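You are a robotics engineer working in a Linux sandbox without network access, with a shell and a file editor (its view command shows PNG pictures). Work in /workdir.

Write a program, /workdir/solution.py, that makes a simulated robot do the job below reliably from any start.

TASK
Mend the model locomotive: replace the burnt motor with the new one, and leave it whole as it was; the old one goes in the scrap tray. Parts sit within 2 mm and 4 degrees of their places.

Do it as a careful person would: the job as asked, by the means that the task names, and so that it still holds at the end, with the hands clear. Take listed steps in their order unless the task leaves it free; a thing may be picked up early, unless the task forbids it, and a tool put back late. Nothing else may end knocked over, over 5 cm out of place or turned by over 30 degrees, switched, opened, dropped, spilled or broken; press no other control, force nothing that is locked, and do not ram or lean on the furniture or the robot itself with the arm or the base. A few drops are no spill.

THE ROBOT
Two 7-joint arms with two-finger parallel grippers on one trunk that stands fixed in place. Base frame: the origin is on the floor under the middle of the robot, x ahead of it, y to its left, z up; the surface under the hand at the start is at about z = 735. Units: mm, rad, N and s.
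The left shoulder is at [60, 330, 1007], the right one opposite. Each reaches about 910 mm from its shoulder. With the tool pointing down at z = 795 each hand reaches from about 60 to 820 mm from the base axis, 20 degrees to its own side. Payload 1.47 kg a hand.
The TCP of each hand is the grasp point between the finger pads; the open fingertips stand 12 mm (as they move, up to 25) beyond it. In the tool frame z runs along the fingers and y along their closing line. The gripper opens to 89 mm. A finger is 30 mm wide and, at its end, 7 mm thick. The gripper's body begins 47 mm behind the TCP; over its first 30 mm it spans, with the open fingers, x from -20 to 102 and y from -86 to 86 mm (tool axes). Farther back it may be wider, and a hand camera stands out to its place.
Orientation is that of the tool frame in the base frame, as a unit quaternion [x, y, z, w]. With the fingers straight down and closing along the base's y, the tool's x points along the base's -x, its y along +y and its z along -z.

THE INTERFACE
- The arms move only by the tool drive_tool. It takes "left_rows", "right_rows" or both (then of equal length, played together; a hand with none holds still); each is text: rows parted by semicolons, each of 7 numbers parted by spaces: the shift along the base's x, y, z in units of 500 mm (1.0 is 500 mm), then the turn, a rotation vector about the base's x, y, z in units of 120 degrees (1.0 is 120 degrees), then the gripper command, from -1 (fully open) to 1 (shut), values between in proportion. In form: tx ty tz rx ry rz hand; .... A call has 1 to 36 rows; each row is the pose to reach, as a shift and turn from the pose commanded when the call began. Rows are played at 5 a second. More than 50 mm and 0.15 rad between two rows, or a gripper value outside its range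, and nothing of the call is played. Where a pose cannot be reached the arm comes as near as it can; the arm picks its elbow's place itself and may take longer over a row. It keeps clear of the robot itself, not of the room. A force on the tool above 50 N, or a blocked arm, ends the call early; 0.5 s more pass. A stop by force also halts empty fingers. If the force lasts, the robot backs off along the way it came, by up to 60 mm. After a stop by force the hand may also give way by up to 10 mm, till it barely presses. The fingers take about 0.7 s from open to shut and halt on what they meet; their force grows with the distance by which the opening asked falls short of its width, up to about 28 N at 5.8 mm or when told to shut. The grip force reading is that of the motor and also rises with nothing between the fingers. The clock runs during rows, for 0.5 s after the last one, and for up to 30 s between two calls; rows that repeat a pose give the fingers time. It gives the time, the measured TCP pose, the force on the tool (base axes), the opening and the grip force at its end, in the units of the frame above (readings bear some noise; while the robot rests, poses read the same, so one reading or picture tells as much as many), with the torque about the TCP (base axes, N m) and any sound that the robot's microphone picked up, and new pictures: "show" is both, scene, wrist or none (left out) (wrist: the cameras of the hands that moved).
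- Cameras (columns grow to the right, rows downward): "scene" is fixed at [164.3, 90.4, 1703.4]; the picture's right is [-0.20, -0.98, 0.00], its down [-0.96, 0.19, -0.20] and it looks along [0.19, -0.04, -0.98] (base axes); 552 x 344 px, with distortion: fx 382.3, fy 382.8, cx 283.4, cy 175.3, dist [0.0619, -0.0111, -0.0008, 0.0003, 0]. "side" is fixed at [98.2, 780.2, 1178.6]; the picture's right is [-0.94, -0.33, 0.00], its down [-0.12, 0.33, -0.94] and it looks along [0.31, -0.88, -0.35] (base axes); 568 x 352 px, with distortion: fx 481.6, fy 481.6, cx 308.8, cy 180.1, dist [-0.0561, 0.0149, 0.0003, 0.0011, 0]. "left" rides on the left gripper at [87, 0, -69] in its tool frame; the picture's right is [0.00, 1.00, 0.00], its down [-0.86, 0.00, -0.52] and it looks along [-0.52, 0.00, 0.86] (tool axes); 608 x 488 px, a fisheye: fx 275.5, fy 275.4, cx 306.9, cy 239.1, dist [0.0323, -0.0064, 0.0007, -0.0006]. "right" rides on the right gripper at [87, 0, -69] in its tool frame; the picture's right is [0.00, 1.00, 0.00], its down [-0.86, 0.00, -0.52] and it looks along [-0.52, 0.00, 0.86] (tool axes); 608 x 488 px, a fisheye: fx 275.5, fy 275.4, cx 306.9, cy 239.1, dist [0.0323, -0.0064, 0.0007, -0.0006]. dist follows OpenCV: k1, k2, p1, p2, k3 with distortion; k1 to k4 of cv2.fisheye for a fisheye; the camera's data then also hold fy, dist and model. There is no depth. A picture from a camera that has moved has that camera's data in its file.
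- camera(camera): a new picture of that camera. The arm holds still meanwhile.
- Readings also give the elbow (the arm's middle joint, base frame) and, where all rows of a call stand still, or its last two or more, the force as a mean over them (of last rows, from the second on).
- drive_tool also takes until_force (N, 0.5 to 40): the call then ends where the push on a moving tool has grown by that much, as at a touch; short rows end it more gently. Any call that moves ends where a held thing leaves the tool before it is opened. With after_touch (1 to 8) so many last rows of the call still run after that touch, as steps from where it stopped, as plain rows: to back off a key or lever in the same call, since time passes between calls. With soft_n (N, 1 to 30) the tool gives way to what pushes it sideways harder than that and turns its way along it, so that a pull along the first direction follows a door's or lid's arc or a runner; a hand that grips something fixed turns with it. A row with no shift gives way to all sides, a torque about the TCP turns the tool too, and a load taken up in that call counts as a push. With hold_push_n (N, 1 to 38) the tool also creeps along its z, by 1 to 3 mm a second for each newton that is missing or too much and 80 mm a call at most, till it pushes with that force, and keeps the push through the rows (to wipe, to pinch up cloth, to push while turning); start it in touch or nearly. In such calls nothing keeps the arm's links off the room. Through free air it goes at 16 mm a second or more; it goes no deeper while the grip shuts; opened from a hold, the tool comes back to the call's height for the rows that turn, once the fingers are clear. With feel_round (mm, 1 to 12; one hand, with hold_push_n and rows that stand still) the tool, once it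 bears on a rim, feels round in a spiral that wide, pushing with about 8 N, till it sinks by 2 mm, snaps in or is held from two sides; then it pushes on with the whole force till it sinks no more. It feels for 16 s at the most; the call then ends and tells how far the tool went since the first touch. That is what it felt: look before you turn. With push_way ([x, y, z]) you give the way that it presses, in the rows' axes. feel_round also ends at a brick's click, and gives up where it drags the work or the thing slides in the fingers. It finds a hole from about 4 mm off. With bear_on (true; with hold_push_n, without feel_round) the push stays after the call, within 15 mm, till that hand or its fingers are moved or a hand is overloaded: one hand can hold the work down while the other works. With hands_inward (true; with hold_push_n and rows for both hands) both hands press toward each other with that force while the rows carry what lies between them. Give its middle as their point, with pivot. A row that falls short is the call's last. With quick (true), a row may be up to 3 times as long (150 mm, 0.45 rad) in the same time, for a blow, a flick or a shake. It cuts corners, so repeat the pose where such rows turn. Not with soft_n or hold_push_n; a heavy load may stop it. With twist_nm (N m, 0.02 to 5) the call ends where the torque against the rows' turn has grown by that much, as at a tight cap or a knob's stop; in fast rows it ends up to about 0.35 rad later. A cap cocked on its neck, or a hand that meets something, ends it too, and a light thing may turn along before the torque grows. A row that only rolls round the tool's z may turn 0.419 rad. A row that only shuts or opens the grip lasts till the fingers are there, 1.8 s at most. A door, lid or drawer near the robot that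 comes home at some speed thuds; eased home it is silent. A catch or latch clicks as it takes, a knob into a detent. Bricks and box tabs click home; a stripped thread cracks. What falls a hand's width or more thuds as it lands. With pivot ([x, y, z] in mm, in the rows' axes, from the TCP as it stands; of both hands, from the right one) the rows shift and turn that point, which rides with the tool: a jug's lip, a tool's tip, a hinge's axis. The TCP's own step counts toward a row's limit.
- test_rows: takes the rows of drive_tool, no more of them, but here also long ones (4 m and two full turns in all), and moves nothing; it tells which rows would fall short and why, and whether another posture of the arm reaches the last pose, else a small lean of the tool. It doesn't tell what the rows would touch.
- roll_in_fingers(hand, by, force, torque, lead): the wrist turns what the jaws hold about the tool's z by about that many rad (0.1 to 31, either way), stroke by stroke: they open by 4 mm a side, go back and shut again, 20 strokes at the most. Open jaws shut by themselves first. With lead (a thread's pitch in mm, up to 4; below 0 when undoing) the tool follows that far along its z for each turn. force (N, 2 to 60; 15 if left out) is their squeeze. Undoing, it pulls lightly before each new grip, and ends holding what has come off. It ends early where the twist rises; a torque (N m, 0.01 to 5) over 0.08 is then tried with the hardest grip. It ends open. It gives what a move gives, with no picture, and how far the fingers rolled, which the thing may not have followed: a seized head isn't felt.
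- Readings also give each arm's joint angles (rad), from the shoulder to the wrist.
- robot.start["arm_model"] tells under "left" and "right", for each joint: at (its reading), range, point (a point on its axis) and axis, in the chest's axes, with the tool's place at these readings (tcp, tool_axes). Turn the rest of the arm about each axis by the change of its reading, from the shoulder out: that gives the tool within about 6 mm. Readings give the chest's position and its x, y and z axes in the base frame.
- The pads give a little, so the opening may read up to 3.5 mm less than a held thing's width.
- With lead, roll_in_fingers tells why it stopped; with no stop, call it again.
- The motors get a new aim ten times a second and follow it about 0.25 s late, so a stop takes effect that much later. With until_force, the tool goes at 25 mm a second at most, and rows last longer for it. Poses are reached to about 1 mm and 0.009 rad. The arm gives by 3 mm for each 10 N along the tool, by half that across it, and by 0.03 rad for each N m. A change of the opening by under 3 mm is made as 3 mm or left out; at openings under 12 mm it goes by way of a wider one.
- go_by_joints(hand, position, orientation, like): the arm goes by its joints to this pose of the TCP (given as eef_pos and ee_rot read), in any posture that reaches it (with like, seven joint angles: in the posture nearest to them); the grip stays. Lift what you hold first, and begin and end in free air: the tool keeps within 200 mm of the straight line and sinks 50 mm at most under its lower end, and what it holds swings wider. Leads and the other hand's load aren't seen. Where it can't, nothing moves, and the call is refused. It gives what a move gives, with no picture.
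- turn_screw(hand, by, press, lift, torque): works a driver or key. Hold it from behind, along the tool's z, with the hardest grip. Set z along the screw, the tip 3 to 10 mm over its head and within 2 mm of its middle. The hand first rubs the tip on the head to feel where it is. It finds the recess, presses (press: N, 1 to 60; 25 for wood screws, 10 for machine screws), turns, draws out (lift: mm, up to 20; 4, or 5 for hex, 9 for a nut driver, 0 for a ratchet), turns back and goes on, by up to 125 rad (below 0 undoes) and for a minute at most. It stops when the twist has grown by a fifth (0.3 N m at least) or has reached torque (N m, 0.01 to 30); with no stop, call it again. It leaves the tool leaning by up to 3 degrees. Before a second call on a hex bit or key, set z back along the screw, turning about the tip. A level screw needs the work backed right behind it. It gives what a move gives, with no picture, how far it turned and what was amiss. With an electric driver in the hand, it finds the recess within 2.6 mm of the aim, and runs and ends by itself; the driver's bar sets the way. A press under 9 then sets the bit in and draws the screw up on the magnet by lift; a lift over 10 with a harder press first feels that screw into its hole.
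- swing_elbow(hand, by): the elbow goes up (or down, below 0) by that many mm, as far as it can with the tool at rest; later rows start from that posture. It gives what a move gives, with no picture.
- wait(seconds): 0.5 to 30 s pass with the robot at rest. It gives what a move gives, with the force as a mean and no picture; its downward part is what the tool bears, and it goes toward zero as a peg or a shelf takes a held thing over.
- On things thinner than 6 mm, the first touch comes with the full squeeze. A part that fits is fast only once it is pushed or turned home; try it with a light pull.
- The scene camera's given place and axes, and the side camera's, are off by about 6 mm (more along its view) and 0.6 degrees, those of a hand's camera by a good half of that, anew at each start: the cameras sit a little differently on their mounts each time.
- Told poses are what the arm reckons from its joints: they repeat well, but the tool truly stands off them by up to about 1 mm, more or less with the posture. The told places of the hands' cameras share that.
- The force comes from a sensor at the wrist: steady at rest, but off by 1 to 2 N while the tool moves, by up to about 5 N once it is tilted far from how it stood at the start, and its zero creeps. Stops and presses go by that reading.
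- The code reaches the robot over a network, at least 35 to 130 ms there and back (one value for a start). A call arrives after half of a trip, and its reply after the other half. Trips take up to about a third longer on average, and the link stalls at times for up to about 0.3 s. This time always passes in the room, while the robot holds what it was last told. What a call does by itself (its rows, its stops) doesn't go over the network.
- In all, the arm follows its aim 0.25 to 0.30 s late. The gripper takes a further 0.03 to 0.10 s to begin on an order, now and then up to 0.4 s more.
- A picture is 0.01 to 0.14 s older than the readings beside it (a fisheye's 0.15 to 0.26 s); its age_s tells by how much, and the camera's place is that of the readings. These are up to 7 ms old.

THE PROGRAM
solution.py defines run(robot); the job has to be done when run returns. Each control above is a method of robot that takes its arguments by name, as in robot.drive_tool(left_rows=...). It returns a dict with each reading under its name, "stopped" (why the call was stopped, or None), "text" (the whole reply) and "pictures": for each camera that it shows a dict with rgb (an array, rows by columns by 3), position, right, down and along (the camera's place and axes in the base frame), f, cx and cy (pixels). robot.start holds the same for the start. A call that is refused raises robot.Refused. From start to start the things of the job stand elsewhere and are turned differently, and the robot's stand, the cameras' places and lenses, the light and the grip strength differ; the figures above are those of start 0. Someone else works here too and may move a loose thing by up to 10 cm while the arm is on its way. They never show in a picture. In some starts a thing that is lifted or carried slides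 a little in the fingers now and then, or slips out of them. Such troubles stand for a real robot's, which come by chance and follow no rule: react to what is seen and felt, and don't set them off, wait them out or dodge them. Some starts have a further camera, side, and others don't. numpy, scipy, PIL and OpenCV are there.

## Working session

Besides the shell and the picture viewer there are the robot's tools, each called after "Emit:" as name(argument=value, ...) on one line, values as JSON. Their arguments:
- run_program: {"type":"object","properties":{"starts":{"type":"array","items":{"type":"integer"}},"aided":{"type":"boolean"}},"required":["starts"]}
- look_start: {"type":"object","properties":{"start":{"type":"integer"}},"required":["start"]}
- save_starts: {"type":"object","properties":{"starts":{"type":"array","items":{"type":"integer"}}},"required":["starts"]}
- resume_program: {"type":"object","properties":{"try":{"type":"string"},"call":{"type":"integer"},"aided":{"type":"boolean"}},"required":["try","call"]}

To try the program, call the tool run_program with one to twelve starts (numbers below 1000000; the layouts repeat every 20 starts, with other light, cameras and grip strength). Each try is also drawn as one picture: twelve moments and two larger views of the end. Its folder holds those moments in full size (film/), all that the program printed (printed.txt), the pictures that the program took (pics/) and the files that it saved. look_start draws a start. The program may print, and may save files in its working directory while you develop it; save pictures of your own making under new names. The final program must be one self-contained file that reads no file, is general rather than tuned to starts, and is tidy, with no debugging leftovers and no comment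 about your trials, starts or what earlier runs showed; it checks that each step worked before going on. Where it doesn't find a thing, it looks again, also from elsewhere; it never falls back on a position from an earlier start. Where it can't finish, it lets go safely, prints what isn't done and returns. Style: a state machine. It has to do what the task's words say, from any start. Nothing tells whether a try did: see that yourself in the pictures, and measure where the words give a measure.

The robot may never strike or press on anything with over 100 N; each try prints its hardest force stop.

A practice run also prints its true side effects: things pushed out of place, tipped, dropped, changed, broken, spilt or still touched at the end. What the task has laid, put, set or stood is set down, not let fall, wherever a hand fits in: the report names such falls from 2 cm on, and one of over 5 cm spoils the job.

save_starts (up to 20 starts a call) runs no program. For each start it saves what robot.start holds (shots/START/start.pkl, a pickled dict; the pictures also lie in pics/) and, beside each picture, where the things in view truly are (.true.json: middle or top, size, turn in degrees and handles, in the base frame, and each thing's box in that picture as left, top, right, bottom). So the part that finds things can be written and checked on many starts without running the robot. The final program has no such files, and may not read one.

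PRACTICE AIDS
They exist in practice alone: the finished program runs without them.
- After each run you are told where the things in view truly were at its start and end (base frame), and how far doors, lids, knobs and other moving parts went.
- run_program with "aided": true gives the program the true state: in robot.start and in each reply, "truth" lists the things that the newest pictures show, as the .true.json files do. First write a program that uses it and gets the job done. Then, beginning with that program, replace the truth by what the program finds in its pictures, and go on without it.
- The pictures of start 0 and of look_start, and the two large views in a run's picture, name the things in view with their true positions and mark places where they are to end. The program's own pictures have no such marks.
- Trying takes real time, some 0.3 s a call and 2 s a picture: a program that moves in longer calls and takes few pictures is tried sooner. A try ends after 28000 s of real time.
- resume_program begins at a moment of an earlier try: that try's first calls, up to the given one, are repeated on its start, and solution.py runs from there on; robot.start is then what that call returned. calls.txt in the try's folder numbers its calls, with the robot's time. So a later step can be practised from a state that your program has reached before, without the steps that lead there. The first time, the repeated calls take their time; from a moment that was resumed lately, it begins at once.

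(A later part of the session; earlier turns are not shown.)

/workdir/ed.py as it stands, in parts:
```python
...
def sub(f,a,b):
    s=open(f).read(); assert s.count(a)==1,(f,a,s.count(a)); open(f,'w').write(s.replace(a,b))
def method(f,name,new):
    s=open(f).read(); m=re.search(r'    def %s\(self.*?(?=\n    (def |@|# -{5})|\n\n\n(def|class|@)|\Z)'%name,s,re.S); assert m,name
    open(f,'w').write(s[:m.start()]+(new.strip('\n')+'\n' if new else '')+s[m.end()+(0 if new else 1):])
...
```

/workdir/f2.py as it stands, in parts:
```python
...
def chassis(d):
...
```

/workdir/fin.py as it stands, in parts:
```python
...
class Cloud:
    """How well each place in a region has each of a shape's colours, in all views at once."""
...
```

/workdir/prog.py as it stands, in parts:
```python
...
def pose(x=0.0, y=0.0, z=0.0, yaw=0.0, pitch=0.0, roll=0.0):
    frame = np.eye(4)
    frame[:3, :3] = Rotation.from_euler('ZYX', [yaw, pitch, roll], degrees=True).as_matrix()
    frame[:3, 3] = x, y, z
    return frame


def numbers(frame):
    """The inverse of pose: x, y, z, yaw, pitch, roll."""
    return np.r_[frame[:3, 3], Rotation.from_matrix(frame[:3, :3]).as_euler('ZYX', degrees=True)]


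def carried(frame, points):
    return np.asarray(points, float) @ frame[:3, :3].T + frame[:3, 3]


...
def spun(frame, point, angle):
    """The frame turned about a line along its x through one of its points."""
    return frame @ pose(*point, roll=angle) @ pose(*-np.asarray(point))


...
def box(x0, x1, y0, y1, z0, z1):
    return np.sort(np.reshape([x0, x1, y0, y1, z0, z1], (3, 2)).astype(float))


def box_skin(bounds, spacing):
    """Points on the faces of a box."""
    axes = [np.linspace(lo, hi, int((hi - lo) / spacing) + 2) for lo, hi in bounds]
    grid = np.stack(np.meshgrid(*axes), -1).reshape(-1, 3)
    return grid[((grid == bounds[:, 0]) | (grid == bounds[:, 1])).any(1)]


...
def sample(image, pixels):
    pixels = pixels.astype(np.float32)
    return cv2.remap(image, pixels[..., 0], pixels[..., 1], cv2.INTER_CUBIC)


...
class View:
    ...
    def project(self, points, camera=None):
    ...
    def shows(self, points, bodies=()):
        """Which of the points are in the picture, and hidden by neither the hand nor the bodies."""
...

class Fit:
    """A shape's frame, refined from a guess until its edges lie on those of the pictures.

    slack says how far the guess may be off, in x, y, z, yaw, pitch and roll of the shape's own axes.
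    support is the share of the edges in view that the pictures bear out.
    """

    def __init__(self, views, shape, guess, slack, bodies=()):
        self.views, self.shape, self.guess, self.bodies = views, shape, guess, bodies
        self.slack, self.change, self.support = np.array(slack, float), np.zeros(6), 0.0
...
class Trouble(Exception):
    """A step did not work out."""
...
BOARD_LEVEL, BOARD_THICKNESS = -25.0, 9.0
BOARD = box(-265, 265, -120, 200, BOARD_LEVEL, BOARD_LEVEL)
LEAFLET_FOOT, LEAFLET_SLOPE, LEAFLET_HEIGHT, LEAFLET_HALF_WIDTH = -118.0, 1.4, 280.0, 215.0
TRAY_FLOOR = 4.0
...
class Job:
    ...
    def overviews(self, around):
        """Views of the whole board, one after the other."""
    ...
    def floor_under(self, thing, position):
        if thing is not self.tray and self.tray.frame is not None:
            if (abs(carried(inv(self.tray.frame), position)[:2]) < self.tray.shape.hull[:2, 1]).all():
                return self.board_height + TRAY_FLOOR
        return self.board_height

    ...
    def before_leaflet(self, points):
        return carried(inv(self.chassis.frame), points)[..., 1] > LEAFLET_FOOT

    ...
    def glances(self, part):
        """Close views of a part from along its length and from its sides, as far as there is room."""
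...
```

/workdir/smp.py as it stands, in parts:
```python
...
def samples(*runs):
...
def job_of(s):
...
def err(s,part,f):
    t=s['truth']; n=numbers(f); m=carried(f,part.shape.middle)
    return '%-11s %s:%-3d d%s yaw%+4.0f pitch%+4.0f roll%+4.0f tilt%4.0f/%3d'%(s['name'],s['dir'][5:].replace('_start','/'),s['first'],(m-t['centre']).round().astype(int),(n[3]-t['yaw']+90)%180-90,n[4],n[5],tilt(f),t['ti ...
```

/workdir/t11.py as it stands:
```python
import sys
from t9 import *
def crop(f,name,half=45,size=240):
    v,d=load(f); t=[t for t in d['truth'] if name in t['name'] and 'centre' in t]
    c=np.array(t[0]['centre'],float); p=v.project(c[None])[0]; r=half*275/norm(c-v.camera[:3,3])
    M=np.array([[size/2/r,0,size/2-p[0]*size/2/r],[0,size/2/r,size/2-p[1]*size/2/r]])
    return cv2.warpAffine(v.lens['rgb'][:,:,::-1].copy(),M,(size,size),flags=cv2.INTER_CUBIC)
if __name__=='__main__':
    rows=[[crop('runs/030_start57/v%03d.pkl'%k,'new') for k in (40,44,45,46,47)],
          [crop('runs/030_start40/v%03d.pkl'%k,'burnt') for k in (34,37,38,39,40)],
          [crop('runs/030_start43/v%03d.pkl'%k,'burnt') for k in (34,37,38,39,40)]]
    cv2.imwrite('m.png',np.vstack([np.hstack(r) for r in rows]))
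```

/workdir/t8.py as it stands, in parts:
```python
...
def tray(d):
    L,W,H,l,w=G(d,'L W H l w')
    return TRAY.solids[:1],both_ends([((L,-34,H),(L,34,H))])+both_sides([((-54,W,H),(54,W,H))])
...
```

```bash
cd /workdir && cat fin.py smp.py src/drop.py src/fed.py src/dbg.py dr.sh mk.sh ev.sh ed.py
```

```text
from smp import *
import prog

class Cloud:
    """How well each place in a region has each of a shape's colours, in all views at once."""
    def __init__(self, views, shape, region, limits, cell, bodies, free):
        self.shape, self.region, self.cell = shape, region @ pose(*limits[:, 0]), cell
        index = np.moveaxis(np.indices(np.ceil(np.ptp(limits, axis=1) / cell).astype(int)), 0, -1)
        self.size = np.array(index.shape[:3])
        points = carried(self.region, index * cell)
        self.points = points.reshape(-1, 3)
        is_free = free(self.points)
        colours = sorted({c for c, _ in shape.solids} - {'slate'})
        likes = {c: np.array([v.likeness(c, points.reshape(len(points), -1, 3)).ravel() for v in views]) for c in colours}
        some = is_free & (np.max([l.max(0) for l in likes.values()], 0) > 0.3)
        seen = np.ones((len(views), len(self.points)), bool)
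        for k, v in enumerate(views): seen[k, some] = v.shows(self.points[some], bodies)
        self.volumes = {c: (np.where(seen, 0.1 + 0.9 * likes[c], 0.45).prod(0) ** (1 / len(views)) - 0.1) / 0.9 * is_free for c in colours}
        rng = np.random.default_rng(0)
        self.probes = {}
        for c in colours:
            boxes = np.array([b for n, b in shape.solids if n == c]); ext = np.ptp(boxes, axis=2)
            pick = rng.choice(len(boxes), 48, p=ext.prod(1) / ext.prod(1).sum())
            self.probes[c] = boxes[pick].mean(2) + (ext[pick] - 1).clip(min=0) * rng.uniform(-0.5, 0.5, (48, 3))
        halo = shape.middle + np.ptp(shape.hull, axis=1) * rng.uniform(-0.4, 0.4, (6, 12, 3))
        for face, (axis, end) in enumerate(itertools.product(range(3), (0, 1))):
            halo[face, :, axis] = shape.hull[axis, end] + (-5, 5)[end]
        self.halo = halo.reshape(-1, 3)

    def scores(self, poses):
        R = Rotation.from_euler('ZYX', poses[:, 3:], degrees=True).as_matrix()
        to = inv(self.region)
        R = to[:3, :3] @ R; T = carried(to, poses[:, :3])
        def cells(points):
            idx = np.rint((np.einsum('nij,kj->nki', R, points - self.shape.middle) + T[:, None]) / self.cell).astype(int)
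            return np.ravel_multi_index(np.moveaxis(idx, -1, 0), self.size, mode='clip')
        halo = cells(self.halo)
        return np.mean([v[cells(self.probes[c])].mean(1) - v[halo].mean(1) for c, v in self.volumes.items()], 0)

    def best(self):
        rng = np.random.default_rng(0); N = 6000
        w = sum(v ** 4 / (v ** 4).sum().clip(min=1e-9) for v in self.volumes.values()) + 1e-12
        angles = np.c_[rng.uniform(-90, 90, N), rng.normal(0, 18, N), 90 * rng.integers(-1, 3, N)]
        probes = np.vstack(list(self.probes.values())) - self.shape.middle
        at = self.points[rng.choice(len(w), N, p=w / w.sum())] - Rotation.from_euler('ZYX', angles, degrees=True).apply(probes[rng.integers(len(probes), size=N)])
        poses = np.c_[at, angles]
        for spread in np.geomspace(5, 0.7, 8):
            top = poses[np.argsort(-self.scores(poses))[:150]]
            poses = np.vstack([top, np.repeat(top, 12, 0) + rng.normal(0, spread, (1800, 6)) * (1, 1, 1, *[70 / self.shape.length] * 2, 0)])
        sc = self.scores(poses); p = poses[sc.argmax()]
        return pose(*p) @ pose(*-self.shape.middle), sc.max()

def free_fn(job):
    terrain = job.terrain(0, job.part); C = job.chassis.frame
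    def free(points):
        cells, levels = terrain.cells(points); loc = carried(inv(C), points)
        on_board = (abs(loc[:, 0]) < 265) & (loc[:, 1] < 200)
        return (levels > np.maximum(terrain.heights[cells] - 4, np.where(on_board, BOARD_LEVEL, BOARD_LEVEL - 9))) & (loc[:, 1] > LEAFLET_FOOT - 3)
    return free

def marks(views,shape,f,bodies):
    """yellowness of the terminal spots per view"""
    out=[]
    for v in views:
        pts=carried(f,[(11,0,20.4),(-11,0,20.4),(5,0,20.4),(-5,0,20.4)])
        ray=v.camera[:3,3]-pts[0]; cos=ray@f[:3,2]/norm(ray)
        if cos>0.2 and v.shows(pts,bodies).all():
            t=sample(v.tones,v.project(pts)[None])[0][:,1]; out.append(round(float(t[2:].mean()-t[:2].mean()),2))
    return out
if __name__=='__main__':
  for s in samples(*sys.argv[1].split(',')):
    if len(sys.argv)>2 and sys.argv[2] not in s['name']: continue
    job,views=job_of(s); part=job.part; C=job.chassis.frame; t0=time.time(); sh=part.shape; bodies=job.bodies(part); free=free_fn(job)
    f,sc=Cloud(views[:3],sh,C,box(-290,290,-130,240,-37,50),3.5,bodies,free).best()
    d=carried(f,sh.middle)-s['truth']['centre']
    c=carried(inv(C),np.array(s['truth']['centre'])+np.random.uniform(-6,6,3)); r=sh.length/2+30
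    f2,sc2=Cloud(views[3:],sh,C,box(c[0]-r,c[0]+r,c[1]-r,c[1]+r,-37,60),1.5,bodies,free).best()
    r=110; _,false=Cloud(views[3:],sh,C,box(c[0]-r,c[0]+r,c[1]-r,c[1]+r,-37,60),2.5,bodies,lambda p:free(p)&(norm(p-s['truth']['centre'],axis=1)>sh.length/2+8)).best()
    n=numbers(f2); m=carried(f2,sh.middle)-(0,0,2)
    fits=[Fit(views[3:],sh,pose(*m,n[3],n[4],roll)@pose(*-sh.middle),(4,4,4,7,7,8),bodies) for roll in ((0,45,90,135) if 'motor' in s['name'] else (0,90,180,270))]
    b=max(fits,key=lambda f:f.support)
    print(err(s,part,b.frame),'%.2f/%.2f'%(sc2,false),'sup',*['%2.0f'%(100*f.support) for f in fits],'| rough %.0f %.2f'%(norm(d),sc),*((marks(views[3:],sh,b.frame,bodies),marks(views[3:],sh,spun(b.frame,sh.middle,180),bodies)) if part is job.new else ()),flush=True)
import glob,re,ast,pickle
from t9 import *
def samples(*runs):
    out=[]
    for r in runs:
        for d in sorted(glob.glob('runs/%s_start*'%r)):
            last=None
            for l in open(d+'/log.txt'):
                m=re.match(r'SAMPLE (.*?) (\d+) (\d+) (\{.*\}) call (\d+)(?: guess (.*))?',l)
                if m:
                    t=ast.literal_eval(m.group(4)); key=(m.group(1),t['centre'],t['tilt'])
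                    if key!=last: out.append(dict(dir=d,name=m.group(1),first=int(m.group(2)),last=int(m.group(3)),truth=t,call=int(m.group(5)),guess=m.group(6) and ast.literal_eval(m.group(6))))
                    last=key
    return out
class FakeRobot:
    start=pickle.load(open('shots/2/start.pkl','rb')); Refused=RuntimeError
def job_of(s):
    views=[];
    for k in range(s['first'],s['last']+1):
        v,d=load('%s/v%03d.pkl'%(s['dir'],k)); views.append(v)
        if k==s['first']: d0=d
    job=Job(FakeRobot)
    for t in [job.chassis,job.tray,*job.parts]: t.frame,t.place=d0['things'][t.name]
    job.part=next(p for p in job.parts if p.name==s['name']); job.part.askew=True
    if job.part.frame is None: job.part.frame=pose(*s['truth']['centre'])
    return job,views
def err(s,part,f):
    t=s['truth']; n=numbers(f); m=carried(f,part.shape.middle)
    return '%-11s %s:%-3d d%s yaw%+4.0f pitch%+4.0f roll%+4.0f tilt%4.0f/%3d'%(s['name'],s['dir'][5:].replace('_start','/'),s['first'],(m-t['centre']).round().astype(int),(n[3]-t['yaw']+90)%180-90,n[4],n[5],tilt(f),t['tilt'])

# ---- drop hook: lets go of a part at a random moment of a carry, DROPS[name] times
import random as _rnd
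_R = {'on': False}
def _truth(j, part):
    nm = {'weight': 'bridge'}.get(part.name, part.name.split()[0])
    return next((t for t in j.readings.get('truth') or [] if nm in t['name'] and 'centre' in t), None)
_carry = Job.carry
def _dcarry(self):
    if 'rng' not in _R: _R['rng'] = _rnd.Random(str(self.robot.start['right_joint angles']) + SEED)
    p = self.part
    _R['on'] = DROPS.get(p.name, 0) > 0 and (not p.askew or p is self.burnt) and (self.goal != LOOSE or DROPS[p.name] % 2 == 0 or p is self.shell)
    to = self.tray.frame if self.goal == SCRAPPED else self.chassis.frame
    _R['left'] = _R['rng'].uniform(15, 45 + max(norm((to - self.right.frame)[:2, 3]) * (0.6 if self.goal == SCRAPPED else 1), 60))
    try: return _carry(self)
    finally: _R['on'] = False
_dcarry.__name__ = 'carry'; Job.carry = _dcarry
_play2 = Hand.play
def _drop_play(self, frames, opening=None, **o):
    if _R['on'] and self.side == 'right':
        last = self.frame
        for k, f in enumerate(frames):
            _R['left'] -= norm((f - last)[:3, 3]); last = f
            if _R['left'] < 0:
                _R['on'] = False; here, rows, w = self.frame, [], self.width
                for j, g in enumerate(frames[:k + 4] + [frames[:k + 4][-1]] * 3):
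                    turn = Rotation.from_matrix(g[:3, :3] @ here[:3, :3].T).as_rotvec() / np.radians(120)
                    rows.append(' '.join('%.6f' % v for v in np.r_[(g - here)[:3, 3] / 500, turn, 1 if j < k else 1 - 2 * (w + 10) / OPEN]))
                self.readings.update(self.robot.drive_tool(right_rows=';'.join(rows))); _J['n'] += 1
                j = _J['job']; DROPS[j.part.name] -= 1; j.setbacks.clear(); j.grips.clear(); here = self.frame
                _play2(self, [raised(here, 25)] * 2 + [raised(here, 50)] * 2, w + 10)
                _play2(self, [self.frame] * 4, 0, show='both')
                t = _truth(j, j.part)
                _p('DROP', j.part.name, j.goal, 'at', t and (carried(inv(j.chassis.frame), t['centre']), 'yaw', t.get('yaw'), 'tilt', t.get('tilt')), 'call', _J['n'])
                raise Trouble('the right hand was stopped: the held thing left the tool (hook)')
    return _play2(self, frames, opening, **o)
Hand.play = _drop_play

# ---- the finder fed from the truth; takes the pictures that the real one would
def _fed(self, part):
    first, t = _J['v'] + 1, None
    g = self.overviews(self.chassis.frame)
    for _ in range(3):
        next(g); t = _truth(self, part) or t
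    if t is None: raise Trouble('not in the truth')
    def frame(t):
        tl = t['tilt']; k = round(tl / 90); pitch = 0
        f = pose(*t['centre'], t['yaw'], pitch, 90 * k) @ pose(*-part.shape.middle)
        f = facing(f, part.frame)
        if k == 1 and part.frame[:3, 2] @ f[:3, 2] < -0.5: f = spun(f, part.shape.middle, 180)
        return f
    guess = part.frame
    f = frame(t); part.frame = pose(*np.random.uniform(-5, 5, 3)) @ f
    self.glances(part); t = _truth(self, part) or t
    _p('SAMPLE', part.name, first, _J['v'], t, 'call', _J['n'], 'guess', numbers(guess).round(1).tolist())
    part.frame = guess; part.frame = frame(t)
Job.find_askew = _fed


# ======== development hooks ========
import pickle as _pk, time as _tm
np.set_printoptions(precision=1, suppress=True, linewidth=250)
_log = open('log.txt', 'w'); _J = {}
def _p(*a): print(*a, file=_log, flush=True)
_play = Hand.play
def _dplay(self, frames, opening=None, **o):
    try: return _play(self, frames, opening, **o)
    finally:
        r = self.readings; _J['n'] = _J.get('n', 0) + 1
        _p('    %d %s n%d' % (_J['n'], self.side[0], len(frames)), self.unwound(self.frame), 'e', numbers(inv(frames[-1]) @ self.frame), 'F', self.force, 'T', r[self.side + '_ft_torque'], 'w', self.width,
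           'L%.1f' % r['left_wrist_force'][2], r['stopped'] or '', *[l for l in r['text'].splitlines() if l.startswith('heard')], *o)
Hand.play = _dplay
_fit = Fit.__init__
def _dfit(self, view, shape, guess, slack, bodies=()):
    _fit(self, view, shape, guess, slack, bodies)
    _p('  FIT v%s h%.0f' % (getattr(view[0], 'id', '?'), shape.height), numbers(self.frame), 'chg', self.change, 'sup %.2f' % self.support, 'slack', slack[0], slack[2])
Fit.__init__ = _dfit
_spot = spot
def spot(view, shape, centre, radius, floor, allowed=None):
    f, s = _spot(view, shape, centre, radius, floor, allowed); _p('  SPOT v%s h%.0f r%d' % (getattr(view, 'id', '?'), shape.height, radius), numbers(f)[:4], '%.2f' % s); return f, s
_look = Job.look
def _dlook(self, *a):
    v = _look(self, *a); v.id = _J['v'] = _J.get('v', 0) + 1
    T = self.readings.get('truth')
    _pk.dump(dict(pic={k: x for k, x in v.lens.items() if k != 'rgb'}, png=cv2.imencode('.png', v.lens['rgb'])[1], hand=self.right.frame, told=v.told, mount=self.mount, w=self.right.width, truth=T, in_hand=self.in_hand, part=self.part and self.part.name,
                  things={t.name: (t.frame, t.place) for t in [self.chassis, self.tray, *self.parts]}), open('v%03d.pkl' % v.id, 'wb'))
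    if T: _p('  TRUTH', *['%s%s y%s t%s' % (t['name'].split()[-1 if 'loco' in t['name'] or 'scrap' in t['name'] else 0], [int(c) for c in t['centre']], t.get('yaw'), t.get('tilt')) for t in T if 'centre' in t and 'size' in t and any(k in t['name'] for k in ('motor', 'shell', 'chassis', 'decoder', 'weight', 'tray'))])
    return v
Job.look = _dlook
def _wrap(name):
    f = getattr(Job, name)
    def g(self):
        _J['job'] = self; _p('STATE', name, self.part and self.part.name, 't=%s' % self.readings['clock'], 'J', *['%.1f' % j for j in self.readings['right_joint angles']], '|', *['%.1f' % j for j in self.readings['left_joint angles']], 'mount', self.mount if name == 'survey' else '')
        try: return f(self)
        except Exception as e: _p('TROUBLE', name, e); raise
    g.__name__ = name; setattr(Job, name, g)
for _n in 'find_locomotive measure_locomotive survey choose locate search grip pull_off carry set_down lay_in press inspect withdraw recover'.split(): _wrap(_n)
_swing = Hand.swing_to
def _dswing(self, goal):
    _swing(self, goal); _J['n'] = _J.get('n', 0) + 1
    _p('    %d %s swing' % (_J['n'], self.side[0]), self.unwound(self.frame), self.readings[self.side + '_joint angles'], self.readings['stopped'] or '')
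Hand.swing_to = _dswing
#!/bin/sh
# dr.sh "{'new motor':3}" seed [fed] : solution.py with the drop hook
cd /workdir; ./mk.sh; echo "DROPS = $1; SEED = '$2'" >> solution.py; cat src/drop.py >> solution.py
[ "$3" = fed ] && cat src/fed.py >> solution.py; true
#!/bin/sh
cd /workdir; cat src/a_model.py src/b_vision.py src/c_hand.py src/d_job.py > prog.py
if [ "$1" = clean ]; then cp prog.py solution.py; else cat prog.py src/dbg.py > solution.py; fi
python3 -m pyflakes prog.py 2>/dev/null; python3 -c "import ast;ast.parse(open('solution.py').read())"
#!/bin/sh
# ev.sh NNN : drops, samples, troubles
for d in /workdir/runs/$1_start*; do echo "== $(basename $d) $(tail -1 $d/printed.txt | cut -c1-110)"; grep -E "^(DROP|SAMPLE|TROUBLE|FOUND)" $d/log.txt | grep -v "(hook)" | sed -E "s/'name': '[a-z ]*', //; s/'size': \[[^]]*\], //; s/\.0//g; s/'//g; s/guess.*//" | cut -c1-${2:-150}; done
import re
A,B,C,D,G='src/a_model.py','src/b_vision.py','src/c_hand.py','src/d_job.py','src/dbg.py'
def sub(f,a,b):
    s=open(f).read(); assert s.count(a)==1,(f,a,s.count(a)); open(f,'w').write(s.replace(a,b))
def method(f,name,new):
    s=open(f).read(); m=re.search(r'    def %s\(self.*?(?=\n    (def |@|# -{5})|\n\n\n(def|class|@)|\Z)'%name,s,re.S); assert m,name
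    open(f,'w').write(s[:m.start()]+(new.strip('\n')+'\n' if new else '')+s[m.end()+(0 if new else 1):])
def function(f,name,new):
    s=open(f).read(); m=re.search(r'^def %s\(.*?(?=\n\n\n|\Z)'%name,s,re.S|re.M); assert m,name
    open(f,'w').write(s[:m.start()]+new.strip('\n')+s[m.end():])
```

```bash
cd /workdir && cat t9.py | head -30; time python3 fin.py 031,032 burnt
```

```text
import pickle,sys,time
from prog import *
np.set_printoptions(precision=1,suppress=True,linewidth=200)
def load(f,mount=None):
    d=pickle.load(open(f,'rb')); pic=dict(d['pic'],rgb=cv2.imdecode(d['png'],1)); h=d['hand']
    ch=d['things']['chassis'][0]
    if ch is None: ch=pose(450,0,769,90)
    v=View(pic,d['told'],d['mount'] if mount is None else mount,[(h,hand_boxes(d['w'])[3:]+[[-3,3],[-1.5,1.5],[-3,0]])],carried(ch,box_skin(BOARD,12)))
    return v,d
if __name__=='__main__':
  sh=shell_shape(); whole=Shape(sh.solids,[*sh.edges,*rectangle(-98.6,98.6,18.5,0)])
  for k in range(2,8):
    v,d=load('runs/024_start15/v%03d.pkl'%k,np.zeros(6)); g=d['things']['chassis'][0]
    g=facing(spot(v,sh,g[:2,3],38,g[2,3])[0],g)
    out=[]
    for dz in (-10,-5,0,5,10):
        t=time.time(); gg=raised(g,dz); gg=facing(spot(v,sh,g[:2,3],38,gg[2,3])[0],g); f=Fit(v,whole,gg,(9,9,4,3,1.5,1)); out.append('%s %.2f'%(numbers(f.frame)[:3],f.support))
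    print(k,*out,round(time.time()-t,2))
burnt motor 031/60:20  d[-1  0  0] yaw  -1 pitch  +3 roll  +0 tilt   3/  3 0.87/0.38 sup 66 41 50 40 | rough 3 0.86
burnt motor 031/60:28  d[0 0 1] yaw  -4 pitch  -0 roll +89 tilt  89/ 16 0.81/0.49 sup 33 37 47 30 | rough 41 0.65
burnt motor 031/61:20  d[0 0 0] yaw  +2 pitch  +2 roll +90 tilt  90/ 90 0.85/0.37 sup 15 26 31 22 | rough 2 0.64
burnt motor 032/60:20  d[-2  1 -1] yaw  -2 pitch  -4 roll +90 tilt  90/180 0.88/0.32 sup 39 24 44 30 | rough 249 0.54
burnt motor 032/60:28  d[ 0 -1  2] yaw  -1 pitch  +4 roll+135 tilt 135/143 0.81/0.41 sup 34 47 44 49 | rough 18 0.54
burnt motor 032/60:36  d[-1  0  1] yaw  +1 pitch  -1 roll +89 tilt  89/ 90 0.90/0.37 sup 21 34 53 38 | rough 2 0.58
burnt motor 032/62:20  d[-4  0  2] yaw  -3 pitch  -6 roll+135 tilt 135/ 90 0.70/0.51 sup 21 20 24 29 | rough 2 0.76
burnt motor 032/63:28  d[ 0 -1  0] yaw  +0 pitch  +3 roll +89 tilt  89/ 90 0.86/0.42 sup 21 28 44 34 | rough 220 0.59
burnt motor 032/63:36  d[0 0 0] yaw  +1 pitch  -1 roll +90 tilt  90/ 90 0.87/0.37 sup 21 30 49 38 | rough 221 0.60
burnt motor 032/63:44  d[0 0 0] yaw  +1 pitch  +3 roll +90 tilt  90/ 90 0.83/0.36 sup 19 29 51 34 | rough 259 0.62
burnt motor 032/63:52  d[0 0 1] yaw  -1 pitch  +1 roll +89 tilt  89/ 90 0.84/0.58 sup 24 42 58 31 | rough 5 0.90
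burnt motor 032/64:20  d[0 0 0] yaw  -1 pitch  -1 roll  +2 tilt   2/  0 0.76/0.39 sup 68 29 28 25 | rough 4 0.60
burnt motor 032/64:28  d[0 0 1] yaw  -1 pitch  -1 roll  +2 tilt   2/  0 0.78/0.34 sup 68 31 26 23 | rough 6 0.59
burnt motor 032/64:36  d[0 0 1] yaw  +1 pitch  -0 roll  -1 tilt   1/  0 0.75/0.36 sup 69 37 36 35 | rough 4 0.62
burnt motor 032/64:44  d[0 0 0] yaw  -0 pitch  +0 roll  +1 tilt   1/  0 0.89/0.56 sup 70 34 39 26 | rough 5 0.86
real	0m59.164s
user	1m30.275s
sys	0m0.540s
```

```bash
cd /workdir && cp -r src old/src_032 && cat > e.py <<'EOF'
from ed import *
sub(B,'''class Fit:
''','''class Cloud:
    """How well each place in a region has each of a shape's colours, in several views at once.

    It serves to find a thing that may lie any way up. The region is a box in the given frame; of
    its places, only those count that free accepts.
    """

    def __init__(self, views, shape, frame, bounds, cell, free, bodies):
        self.shape, self.corner, self.cell = shape, frame @ pose(*bounds[:, 0]), cell
        self.random = np.random.default_rng(0)
        self.size = np.ceil(np.ptp(bounds, axis=1) / cell).astype(int)
        grid = carried(self.corner, np.indices(self.size).reshape(3, self.size[0], -1).transpose(1, 2, 0) * cell)
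        self.points = grid.reshape(-1, 3)
        counted, self.volumes, self.probes = free(self.points), [], []
        for colour in sorted({colour for colour, _ in shape.solids}):
            likeness = np.array([0.1 + 0.9 * view.likeness(colour, grid).ravel() for view in views])
            some = np.flatnonzero(counted & (likeness.max(0) > 0.35))
            for row, view in zip(likeness, views):
                row[some[~view.shows(self.points[some], bodies)]] = 0.45
            self.volumes.append((likeness.prod(0) ** (1 / len(views)) - 0.1) / 0.9 * counted)
            self.probes.append(self.scatter(np.array([bounds for name, bounds in shape.solids if name == colour])))
        sizes = np.ptp(shape.hull, axis=1)
        self.halo = np.vstack([np.where(axis, end * (sizes / 2 + 5), sizes * self.random.uniform(-0.4, 0.4, (12, 3)))
                               for axis in np.eye(3) for end in (1, -1)])

    def scatter(self, boxes):
        """Points that fill these boxes of the shape, told from its middle."""
        sizes = np.ptp(boxes, axis=2)
        chosen = self.random.choice(len(boxes), 48, p=sizes.prod(1) / sizes.prod(1).sum())
        return boxes[chosen].mean(2) + (sizes[chosen] - 1) * self.random.uniform(-0.5, 0.5, (48, 3)) - self.shape.middle

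    def scores(self, guesses):
        """How much more the shape has its colours than its surroundings, for rows of middle and angles."""
        turns = self.corner[:3, :3].T @ Rotation.from_euler('ZYX', guesses[:, 3:], degrees=True).as_matrix()
        middles = carried(inv(self.corner), guesses[:, :3])

        def cells(points):
            index = np.rint((turns @ points.T + middles[..., None]) / self.cell).astype(int)
            return np.ravel_multi_index(index.swapaxes(0, 1), self.size, mode='clip')

        halo = cells(self.halo)
        return np.mean([volume[cells(probes)].mean(1) - volume[halo].mean(1)
                        for volume, probes in zip(self.volumes, self.probes)], axis=0)

    def best(self, count=6000):
        """The frame that scores best, bred from random guesses, and its score."""
        random, shape = self.random, self.shape
        odds = sum(volume ** 4 / max((volume ** 4).sum(), 1e-9) for volume in self.volumes) + 1e-12
        angles = np.c_[random.uniform(-90, 90, count), random.normal(0, 18, count), 90 * random.integers(-1, 3, count)]
        offsets = Rotation.from_euler('ZYX', angles, degrees=True).apply(random.choice(np.vstack(self.probes), count))
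        guesses = np.c_[random.choice(self.points, count, p=odds / odds.sum()) - offsets, angles]
        for spread in np.geomspace(5, 0.7, 8):
            kept = guesses[np.argsort(-self.scores(guesses))[:150]]
            spreads = spread * np.array([1, 1, 1, 70 / shape.length, 70 / shape.length, 0])
            guesses = np.vstack([kept, np.repeat(kept, 12, 0) + random.normal(0, spreads, (12 * len(kept), 6))])
        scores = self.scores(guesses)
        return pose(*guesses[scores.argmax()]) @ pose(*-shape.middle), scores.max()


def terminal_evidence(views, frame, bodies):
    """Above 0 as far as the views show brass terminals on the top of a motor that lies so, below 0 if none."""
    spots, evidence = carried(frame, [(x, 0, 20.4) for x in (11, -11, 5, -5)]), 0.0
    for view in views:
        ray = view.camera[:3, 3] - spots.mean(0)
        if ray @ frame[:3, 2] > 0.2 * norm(ray) and view.shows(spots, bodies).all():
            blues = sample(view.tones, view.project(spots)[None])[0, :, 1]
            evidence += blues[2:].mean() - blues[:2].mean() - 0.1
    return evidence


class Fit:
''')
method(D,'find_askew','''
    def seek(self, views, part, centre, reach, cell, tried=()):
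        """Where in the free room around centre, away from the places tried, the part's colours are; and the score."""
        terrain, to_chassis = self.terrain(0, part), inv(self.chassis.frame)

        def free(points):
            cells, levels = terrain.cells(points)
            clear = (levels > terrain.heights[cells] - 4) & self.before_leaflet(points)
            clear &= (levels > BOARD_LEVEL) | ~within(BOARD, carried(to_chassis, points))
            for place in tried:
                clear &= norm(points - place, axis=1) > 30
            return clear

        x, y, _ = carried(to_chassis, centre)
        bounds = box(x - reach, x + reach, y - reach, y + reach, -37, 55).clip(SEARCH[:, :1], SEARCH[:, 1:])
        return Cloud(views, part.shape, self.chassis.frame, bounds, cell, free, self.bodies(part)).best()

    def measure_askew(self, part):
        """The frame of a part that is known roughly and may lie any way up, and how sure it is."""
        shape, bodies, views = part.shape, self.bodies(part), self.glances(part)
        if len(views) < 2:
            return part.frame, 0
        frame, score = self.seek(views, part, carried(part.frame, shape.middle), shape.length / 2 + 35, 1.5)
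        axle = pose(*carried(frame, shape.middle) - 2 * Z, *numbers(frame)[3:5])
        fit = max((Fit(views, shape, axle @ pose(roll=roll) @ pose(*-shape.middle), (4, 4, 4, 7, 7, 8), bodies)
                   for roll in range(0, 360, 45)), key=lambda fit: fit.support)
        frames = [fit.frame, spun(fit.frame, shape.middle, 180)] if part is self.new else [fit.frame]
        return max(frames, key=lambda frame: terminal_evidence(views, frame, bodies)), score + fit.support

    def find_askew(self, part):
        """Search for a part that may lie any way up: first near where it was, then all over the board."""
        views = list(itertools.islice(self.overviews(self.chassis.frame), 3))
        last, tried, best = part.frame, [], (part.frame, 0)
        for reach in (80, 600, 600, 600):
            part.frame, score = self.seek(views, part, last[:3, 3], reach, 3.5, tried)
            if score > 0.2:
                tried.append(carried(part.frame, part.shape.middle))
                best = max(best, self.measure_askew(part), key=lambda found: found[1])
            if best[1] > 1.1:
                break
        part.frame = best[0] if best[1] > 0.8 else last
        if best[1] <= 0.8:
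            raise Trouble('the %s is not to be found' % part.name)
''')
sub(D,'''LEAFLET_FOOT, LEAFLET_SLOPE,''','''SEARCH = box(-310, 310, -130, 250, -37, 55)
LEAFLET_FOOT, LEAFLET_SLOPE,''')
sub(A,'''def box_skin(''','''def within(bounds, points):
    """Whether points lie in a box, as seen from above."""
    return ((points[..., :2] >= bounds[:2, 0]) & (points[..., :2] <= bounds[:2, 1])).all(-1)


def box_skin(''')
sub(D,"(abs(carried(inv(self.tray.frame), position)[:2]) < self.tray.shape.hull[:2, 1]).all()","within(self.tray.shape.hull, carried(inv(self.tray.frame), position))")
EOF
python3 e.py && ./mk.sh && cat > fin2.py <<'EOF'
from smp import *
import prog
S=samples(*sys.argv[1].split(','))
for s in S:
    if len(sys.argv)>2 and sys.argv[2] not in s['name']: continue
    job,views=job_of(s); part=job.part; t0=time.time(); log=[]
    if part.shape.length>100: continue
    if s['guess']: part.frame=pose(*s['guess'])
    g=norm((part.frame[:3,3]-s['truth']['centre'])[:2])
    job.overviews=lambda a: iter(views[:3]); job.glances=lambda p: views[3:]
    m=job.measure_askew
    def mm(p):
        d=norm(carried(p.frame,p.shape.middle)-s['truth']['centre']); f,sc=m(p); log.append('%.0f:%.2f'%(d,sc)); return f,sc
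    job.measure_askew=mm
    try: job.find_askew(part); print(err(s,part,part.frame),'g%.0f'%g,*log,'%.0fs'%(time.time()-t0),flush=True)
    except Trouble as e: print(s['dir'],s['first'],e,*log)
EOF
export OMP_NUM_THREADS=1 OPENBLAS_NUM_THREADS=1; (python3 fin2.py 031,032 burnt > o1.txt 2>&1 &  python3 fin2.py 031,032 new > o2.txt 2>&1; python3 fin2.py 031,032 weight >> o2.txt 2>&1; wait); cat o1.txt o2.txt
```

```text
burnt motor 031/60:20  d[-1  0  0] yaw  -1 pitch  +2 roll+179 tilt 178/  3 g1 2:1.55 3s
burnt motor 031/60:28  d[0 0 0] yaw  +1 pitch  -4 roll -91 tilt  91/ 16 g53 40:1.37 3s
burnt motor 031/61:20  d[ 0  0 -1] yaw  +1 pitch  -0 roll -91 tilt  91/ 90 g29 2:1.17 3s
burnt motor 032/60:20  d[0 0 1] yaw  -2 pitch  -8 roll+179 tilt 172/180 g68 2:1.37 2s
burnt motor 032/60:28  d[ 0 -1  1] yaw  -1 pitch  -0 roll+136 tilt 136/143 g33 19:1.36 2s
burnt motor 032/60:36  d[-1  0  0] yaw  -2 pitch  -3 roll -89 tilt  89/ 90 g50 3:1.39 2s
burnt motor 032/62:20  d[-4  0  3] yaw  -6 pitch  -9 roll -48 tilt  49/ 90 g52 1:1.05 38:1.03 41:0.95 81:0.98 13s
burnt motor 032/63:28  d[0 0 0] yaw  -0 pitch  -1 roll +92 tilt  92/ 90 g61 2:1.31 3s
burnt motor 032/63:36  d[0 0 0] yaw  +0 pitch  +1 roll -91 tilt  91/ 90 g72 67:1.36 3s
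burnt motor 032/63:44  d[0 0 0] yaw  +0 pitch  +1 roll -90 tilt  90/ 90 g32 3:1.36 2s
burnt motor 032/63:52  d[ 0 -1  2] yaw  +1 pitch  +0 roll -90 tilt  90/ 90 g10 3:1.42 2s
burnt motor 032/64:20  d[0 0 0] yaw  +0 pitch  +1 roll-179 tilt 179/  0 g73 11:1.46 3s
burnt motor 032/64:28  d[0 1 0] yaw  -0 pitch  -4 roll-180 tilt 176/  0 g5 3:1.43 3s
burnt motor 032/64:36  d[0 0 0] yaw  +1 pitch  -0 roll-179 tilt 179/  0 g4 2:1.51 3s
burnt motor 032/64:44  d[0 0 0] yaw  +1 pitch  -1 roll-180 tilt 179/  0 g1 2:1.59 2s
new motor   031/61:29  d[0 0 0] yaw  -0 pitch  +3 roll +90 tilt  90/ 90 g60 2:1.32 2s
new motor   031/61:36  d[0 0 0] yaw  +2 pitch  +2 roll +88 tilt  88/ 90 g10 1:1.33 2s
new motor   031/61:43  d[-1 -1  0] yaw  -1 pitch  +4 roll -89 tilt  89/180 g1 1:1.05 168:0.30 245:0.51 288:0.55 9s
runs/031_start61 50 the new motor is not to be found 65:0.48 125:0.35 340:0.53 298:0.45
new motor   031/61:57  d[-1  0  0] yaw  -2 pitch  +6 roll  -0 tilt   6/  0 g2 2:1.21 2s
new motor   031/61:66  d[-2  0  1] yaw  -2 pitch  +5 roll-179 tilt 175/180 g133 124:0.17 2:1.09 237:0.62 195:0.56 8s
new motor   031/61:73  d[0 0 1] yaw  -0 pitch  +1 roll -90 tilt  90/180 g1 2:1.10 169:0.32 240:0.56 284:0.51 9s
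new motor   031/61:80  d[ 0 -1  0] yaw  +2 pitch  +0 roll -92 tilt  92/ 90 g9 2:1.30 2s
new motor   031/61:87  d[-1  0  0] yaw  -0 pitch  +3 roll  -0 tilt   3/  0 g1 4:1.21 2s
new motor   031/61:96  d[0 0 0] yaw  -0 pitch  +3 roll  +0 tilt   3/  0 g54 3:1.17 2s
new motor   032/60:45  d[0 0 0] yaw  +0 pitch  +0 roll  -0 tilt   0/  0 g1 3:1.44 2s
new motor   032/60:54  d[-1  0  1] yaw  -0 pitch  +3 roll -87 tilt  87/ 90 g76 5:1.37 2s
new motor   032/60:61  d[0 0 1] yaw  -0 pitch  +2 roll +91 tilt  91/ 90 g9 2:1.45 2s
new motor   032/60:68  d[0 1 0] yaw  -1 pitch  +6 roll  -0 tilt   6/  0 g1 2:1.24 2s
new motor   032/60:77  d[0 0 1] yaw  +1 pitch +33 roll-135 tilt 126/127 g39 3:1.08 149:0.56 193:0.61 157:0.37 12s
new motor   032/63:60  d[0 0 1] yaw  +0 pitch  -0 roll  -0 tilt   1/  0 g1 3:1.47 2s
new motor   032/63:69  d[1 0 1] yaw  +1 pitch  +1 roll  -0 tilt   1/  0 g4 3:1.46 2s
new motor   032/63:80  d[2 0 4] yaw  -0 pitch  +1 roll-133 tilt 133/ 90 g98 28:1.22 2s
new motor   032/63:87  d[-1  0  1] yaw  -1 pitch  +3 roll -93 tilt  93/ 90 g10 2:1.38 2s
new motor   032/63:97  d[0 0 1] yaw  -0 pitch  +1 roll -94 tilt  94/ 90 g18 2:1.44 2s
new motor   032/63:104 d[0 0 1] yaw  +1 pitch  +2 roll -93 tilt  93/ 90 g10 2:1.44 2s
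new motor   032/63:114 d[0 0 1] yaw  +1 pitch  +1 roll -93 tilt  93/ 90 g14 1:1.30 2s
new motor   032/63:121 d[0 1 0] yaw  -0 pitch  +1 roll  +0 tilt   1/  0 g3 2:1.37 2s
new motor   032/63:132 d[0 0 0] yaw  -0 pitch  +1 roll  -0 tilt   1/  0 g37 2:1.40 2s
new motor   032/63:139 d[0 0 0] yaw  -0 pitch  -1 roll  -1 tilt   2/  0 g1 3:1.48 2s
new motor   032/64:52  d[1 0 1] yaw  -0 pitch  -1 roll +93 tilt  93/ 90 g71 5:1.36 3s
weight      032/63:153 d[0 0 1] yaw  +0 pitch  -0 roll -91 tilt  91/ 90 g50 6:1.38 3s
weight      032/63:160 d[-1  0  1] yaw  +1 pitch  -0 roll +89 tilt  89/ 90 g11 5:1.34 2s
weight      032/63:167 d[0 0 1] yaw  +0 pitch  -0 roll-180 tilt 180/180 g1 4:1.47 3s
weight      032/63:174 d[ 0 -1  1] yaw  +0 pitch  +0 roll -90 tilt  90/ 90 g10 5:1.40 2s
weight      032/63:181 d[-1 -1  0] yaw  -0 pitch  +0 roll  -1 tilt   1/  0 g1 3:1.50 3s
```

```bash
cd /workdir && cat t13.py; grep -n "SAMPLE\|^DROP\|^TROUBLE" runs/031_start61/log.txt | cut -c1-220
```

```text
import sys
from t11 import *
ims=[crop('runs/%s/v%03d.pkl'%(a.split(':')[0],int(a.split(':')[1])),a.split(':')[2],90,320) for a in sys.argv[1:]]
while len(ims)%4: ims.append(ims[0]*0)
cv2.imwrite('m.png',np.vstack([np.hstack(ims[i:i+4]) for i in range(0,len(ims),4)]))
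268:DROP burnt motor scrapped at (array([ 17.8,  89.8, -12. ]), 'yaw', -84.0, 'tilt', 90) call 154
269:TROUBLE carry the right hand was stopped: the held thing left the tool (hook)
306:SAMPLE burnt motor 20 26 {'name': 'burnt motor', 'centre': [309.0, -19.0, 756.0], 'size': [54.0, 16.0, 20.0], 'yaw': -84.0, 'tilt': 90, 'foot_top_z': [748.0, 764.0]} call 173 guess [291.8, 3.8, 743.0, 90.8, 0.0, 0.0]
323:DROP new motor home at (array([-132.9,   52.3,  -16. ]), 'yaw', 158.0, 'tilt', 90) call 183
324:TROUBLE carry the right hand was stopped: the held thing left the tool (hook)
360:SAMPLE new motor 29 35 {'name': 'new motor', 'centre': [349.0, -169.0, 752.0], 'size': [54.0, 16.0, 20.0], 'yaw': 158.0, 'tilt': 90, 'foot_top_z': [744.0, 760.0]} call 202 guess [371.7, -113.8, 743.0, 135.2, 0.0, 0.0
403:SAMPLE new motor 36 42 {'name': 'new motor', 'centre': [310.0, -173.0, 752.0], 'size': [54.0, 16.0, 20.0], 'yaw': -179.0, 'tilt': 90, 'foot_top_z': [744.0, 760.0]} call 232 guess [310.2, -183.2, 752.2, -179.0, 0.4, 9
448:SAMPLE new motor 43 49 {'name': 'new motor', 'centre': [310.0, -174.0, 754.0], 'size': [54.0, 16.0, 20.0], 'yaw': -179.0, 'tilt': 180, 'foot_top_z': [744.0, 764.0]} call 264 guess [309.8, -174.5, 746.2, -178.8, -0.0,
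493:SAMPLE new motor 50 56 {'name': 'new motor', 'centre': [360.0, -217.0, 752.0], 'size': [54.0, 16.0, 20.0], 'yaw': -179.0, 'tilt': 90, 'foot_top_z': [744.0, 760.0]} call 296 guess [309.9, -184.5, 755.7, -179.3, 0.2, 9
538:SAMPLE new motor 57 63 {'name': 'new motor', 'centre': [362.0, -220.0, 754.0], 'size': [54.0, 16.0, 20.0], 'yaw': 179.0, 'tilt': 0, 'foot_top_z': [744.0, 764.0]} call 328 guess [360.6, -218.9, 747.5, -178.8, 0.4, 7.8
555:DROP new motor home at (array([-94.7, 120.7, -14. ]), 'yaw', 31.0, 'tilt', 180) call 338
556:TROUBLE carry the right hand was stopped: the held thing left the tool (hook)
592:SAMPLE new motor 66 72 {'name': 'new motor', 'centre': [280.0, -132.0, 754.0], 'size': [54.0, 16.0, 20.0], 'yaw': 31.0, 'tilt': 180, 'foot_top_z': [744.0, 764.0]} call 357 guess [394.0, -63.8, 743.0, 104.5, 0.0, 0.0]
637:SAMPLE new motor 73 79 {'name': 'new motor', 'centre': [309.0, -172.0, 754.0], 'size': [54.0, 16.0, 20.0], 'yaw': 1.0, 'tilt': 180, 'foot_top_z': [744.0, 764.0]} call 389 guess [310.0, -172.4, 764.2, 1.0, 0.2, 180.0]
682:SAMPLE new motor 80 86 {'name': 'new motor', 'centre': [309.0, -173.0, 752.0], 'size': [54.0, 16.0, 20.0], 'yaw': 0.0, 'tilt': 90, 'foot_top_z': [744.0, 760.0]} call 421 guess [309.1, -182.4, 755.3, 0.7, 0.2, -98.1]
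727:SAMPLE new motor 87 93 {'name': 'new motor', 'centre': [310.0, -174.0, 754.0], 'size': [54.0, 16.0, 20.0], 'yaw': -1.0, 'tilt': 0, 'foot_top_z': [744.0, 764.0]} call 453 guess [309.3, -174.3, 746.7, 0.1, -0.0, -7.6]
744:DROP new motor home at (array([-138.3,   89.4,  -14. ]), 'yaw', 5.0, 'tilt', 0) call 463
745:TROUBLE carry the right hand was stopped: the held thing left the tool (hook)
781:SAMPLE new motor 96 102 {'name': 'new motor', 'centre': [312.0, -175.0, 754.0], 'size': [54.0, 16.0, 20.0], 'yaw': 5.0, 'tilt': 0, 'foot_top_z': [744.0, 764.0]} call 482 guess [338.8, -127.7, 743.0, 149.9, 0.0, 0.0]
```

```bash
cd /workdir && cat > t14.py <<'EOF'
from smp import *
def show(views,shape,frames,size=45):
    rows=[]
    for f in frames:
        ims=[]
        for v in views:
            c=v.project(carried(frames[-1],shape.middle)[None])[0]; S=7
            M=np.array([[S,0,-(c[0]-size)*S],[0,S,-(c[1]-size*0.6)*S]])
            im=cv2.warpAffine(np.ascontiguousarray(v.lens['rgb'][...,::-1]),M,(2*size*S,int(1.2*size*S)),flags=cv2.INTER_CUBIC)
            if f is not frames[0]:
                pts=carried(f,shape.points); ok=v.shows(pts,[(f,shape.boxes)])
                for p in v.project(pts[ok]): cv2.circle(im,tuple((M@[*p,1]).astype(int).tolist()),2,(0,0,255),-1)
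            ims.append(cv2.resize(im,None,fx=0.7,fy=0.7,interpolation=cv2.INTER_AREA))
        rows.append(np.hstack(ims))
    return np.vstack(rows)
if __name__=='__main__':
  out=[]
  for s in samples('031'):
    if s['first'] in (43,73) and '61' in s['dir']:
        job,views=job_of(s); part=job.part; sh=part.shape; t=s['truth']
        fs=[pose(*t['centre'],t['yaw'],0,r)@pose(*-sh.middle) for r in (180,90)]
        fits=[Fit(views[3:],sh,f,(4,4,4,7,7,8),job.bodies(part)) for f in fs]
        print([(numbers(f.frame).round(),round(f.support,2)) for f in fits])
        out.append(show(views[3:],sh,[fs[0].copy(),fits[0].frame]))
  cv2.imwrite('m.png',np.vstack(out))
EOF
python3 t14.py
```

```text
[(array([ 310., -173.,  764., -179.,   -0., -179.]), np.float64(0.25)), (array([ 310., -185.,  754., -178.,    0.,   89.]), np.float64(0.41))]
[(array([ 310., -174.,  763.,    1.,    1., -179.]), np.float64(0.24)), (array([ 309., -162.,  755.,    1.,    1.,   91.]), np.float64(0.37))]
```

View /workdir/m.png

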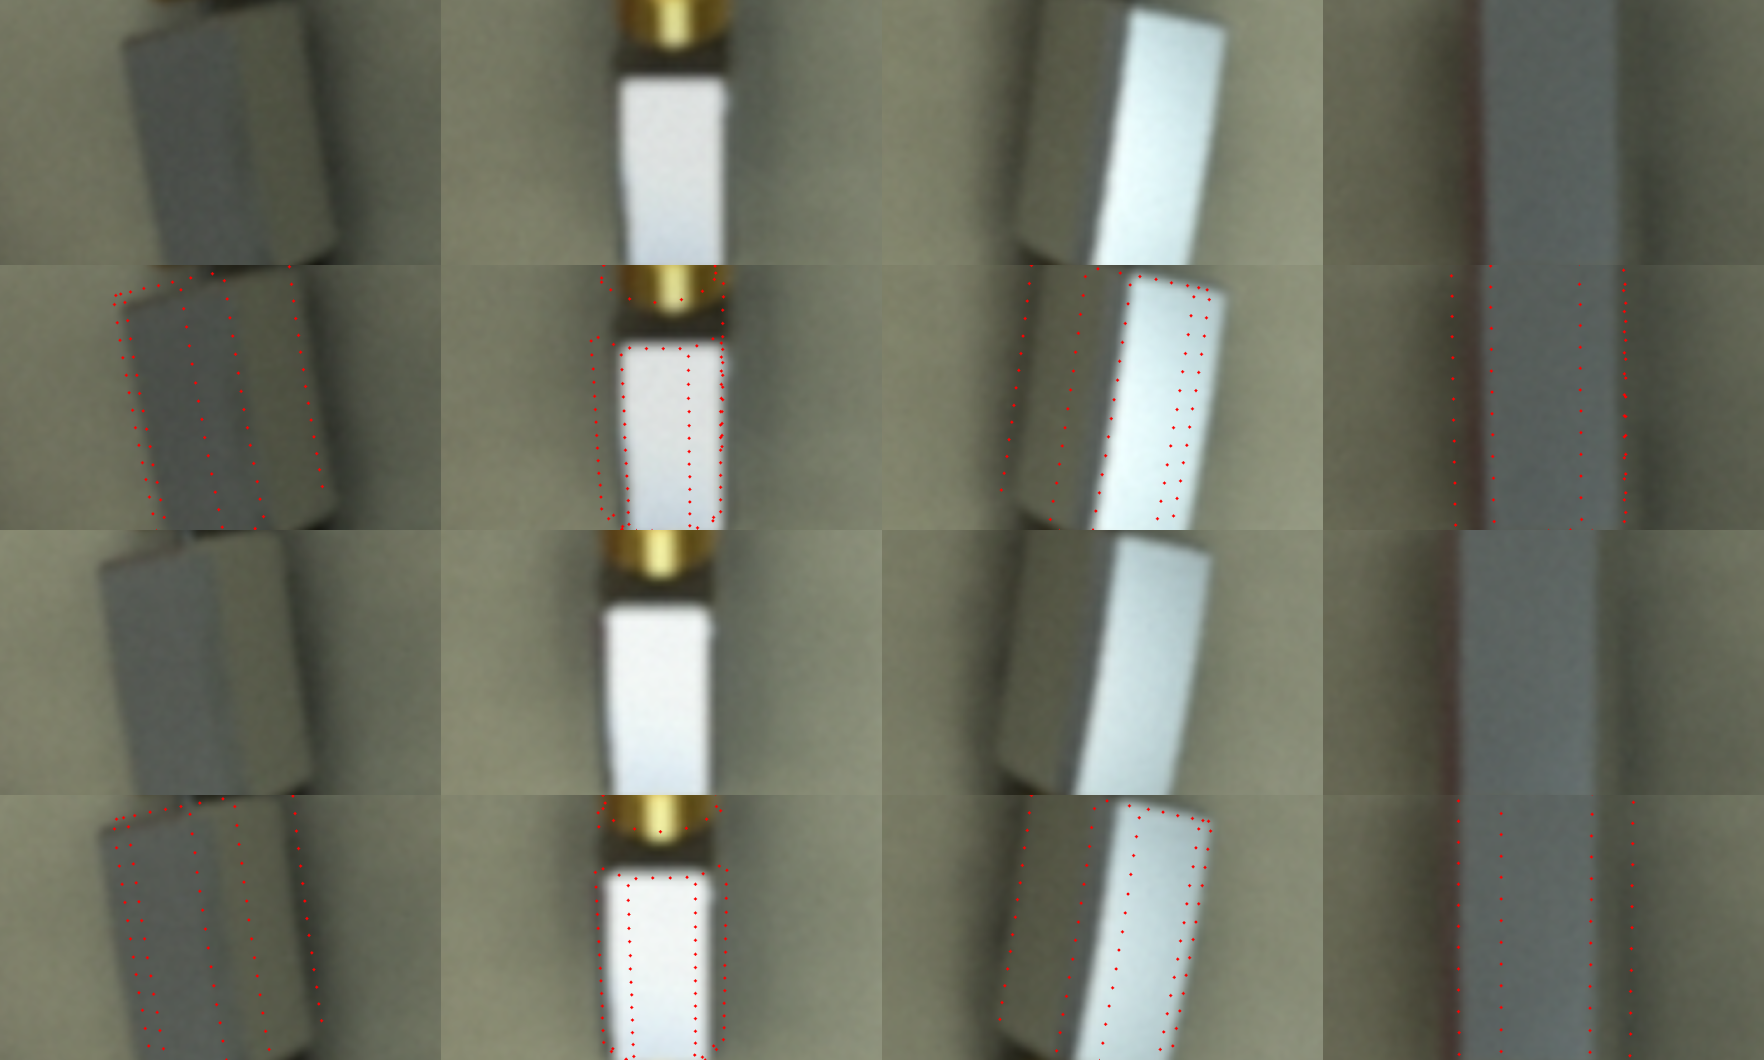

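```bash
cd /workdir && cat > t15.py <<'EOF'
from smp import *
def crop(v,p,size=70,S=3):
    c=v.project(np.array([p],float))[0]
    M=np.array([[S,0,-(c[0]-size)*S],[0,S,-(c[1]-size)*S]])
    im=cv2.warpAffine(np.ascontiguousarray(v.lens['rgb'][...,::-1]),M,(2*size*S,2*size*S),flags=cv2.INTER_CUBIC)
    return (255*(im/255.)**0.7).astype(np.uint8)
rows=[]
for s in samples('031'):
    if s['first'] in (36,43,57,66) and '61' in s['dir']:
        job,views=job_of(s); rows.append(np.hstack([crop(v,s['truth']['centre']) for v in views[3:]]))
cv2.imwrite('m.png',np.vstack(rows))
EOF
python3 t15.py
```

```text
(no output)
```

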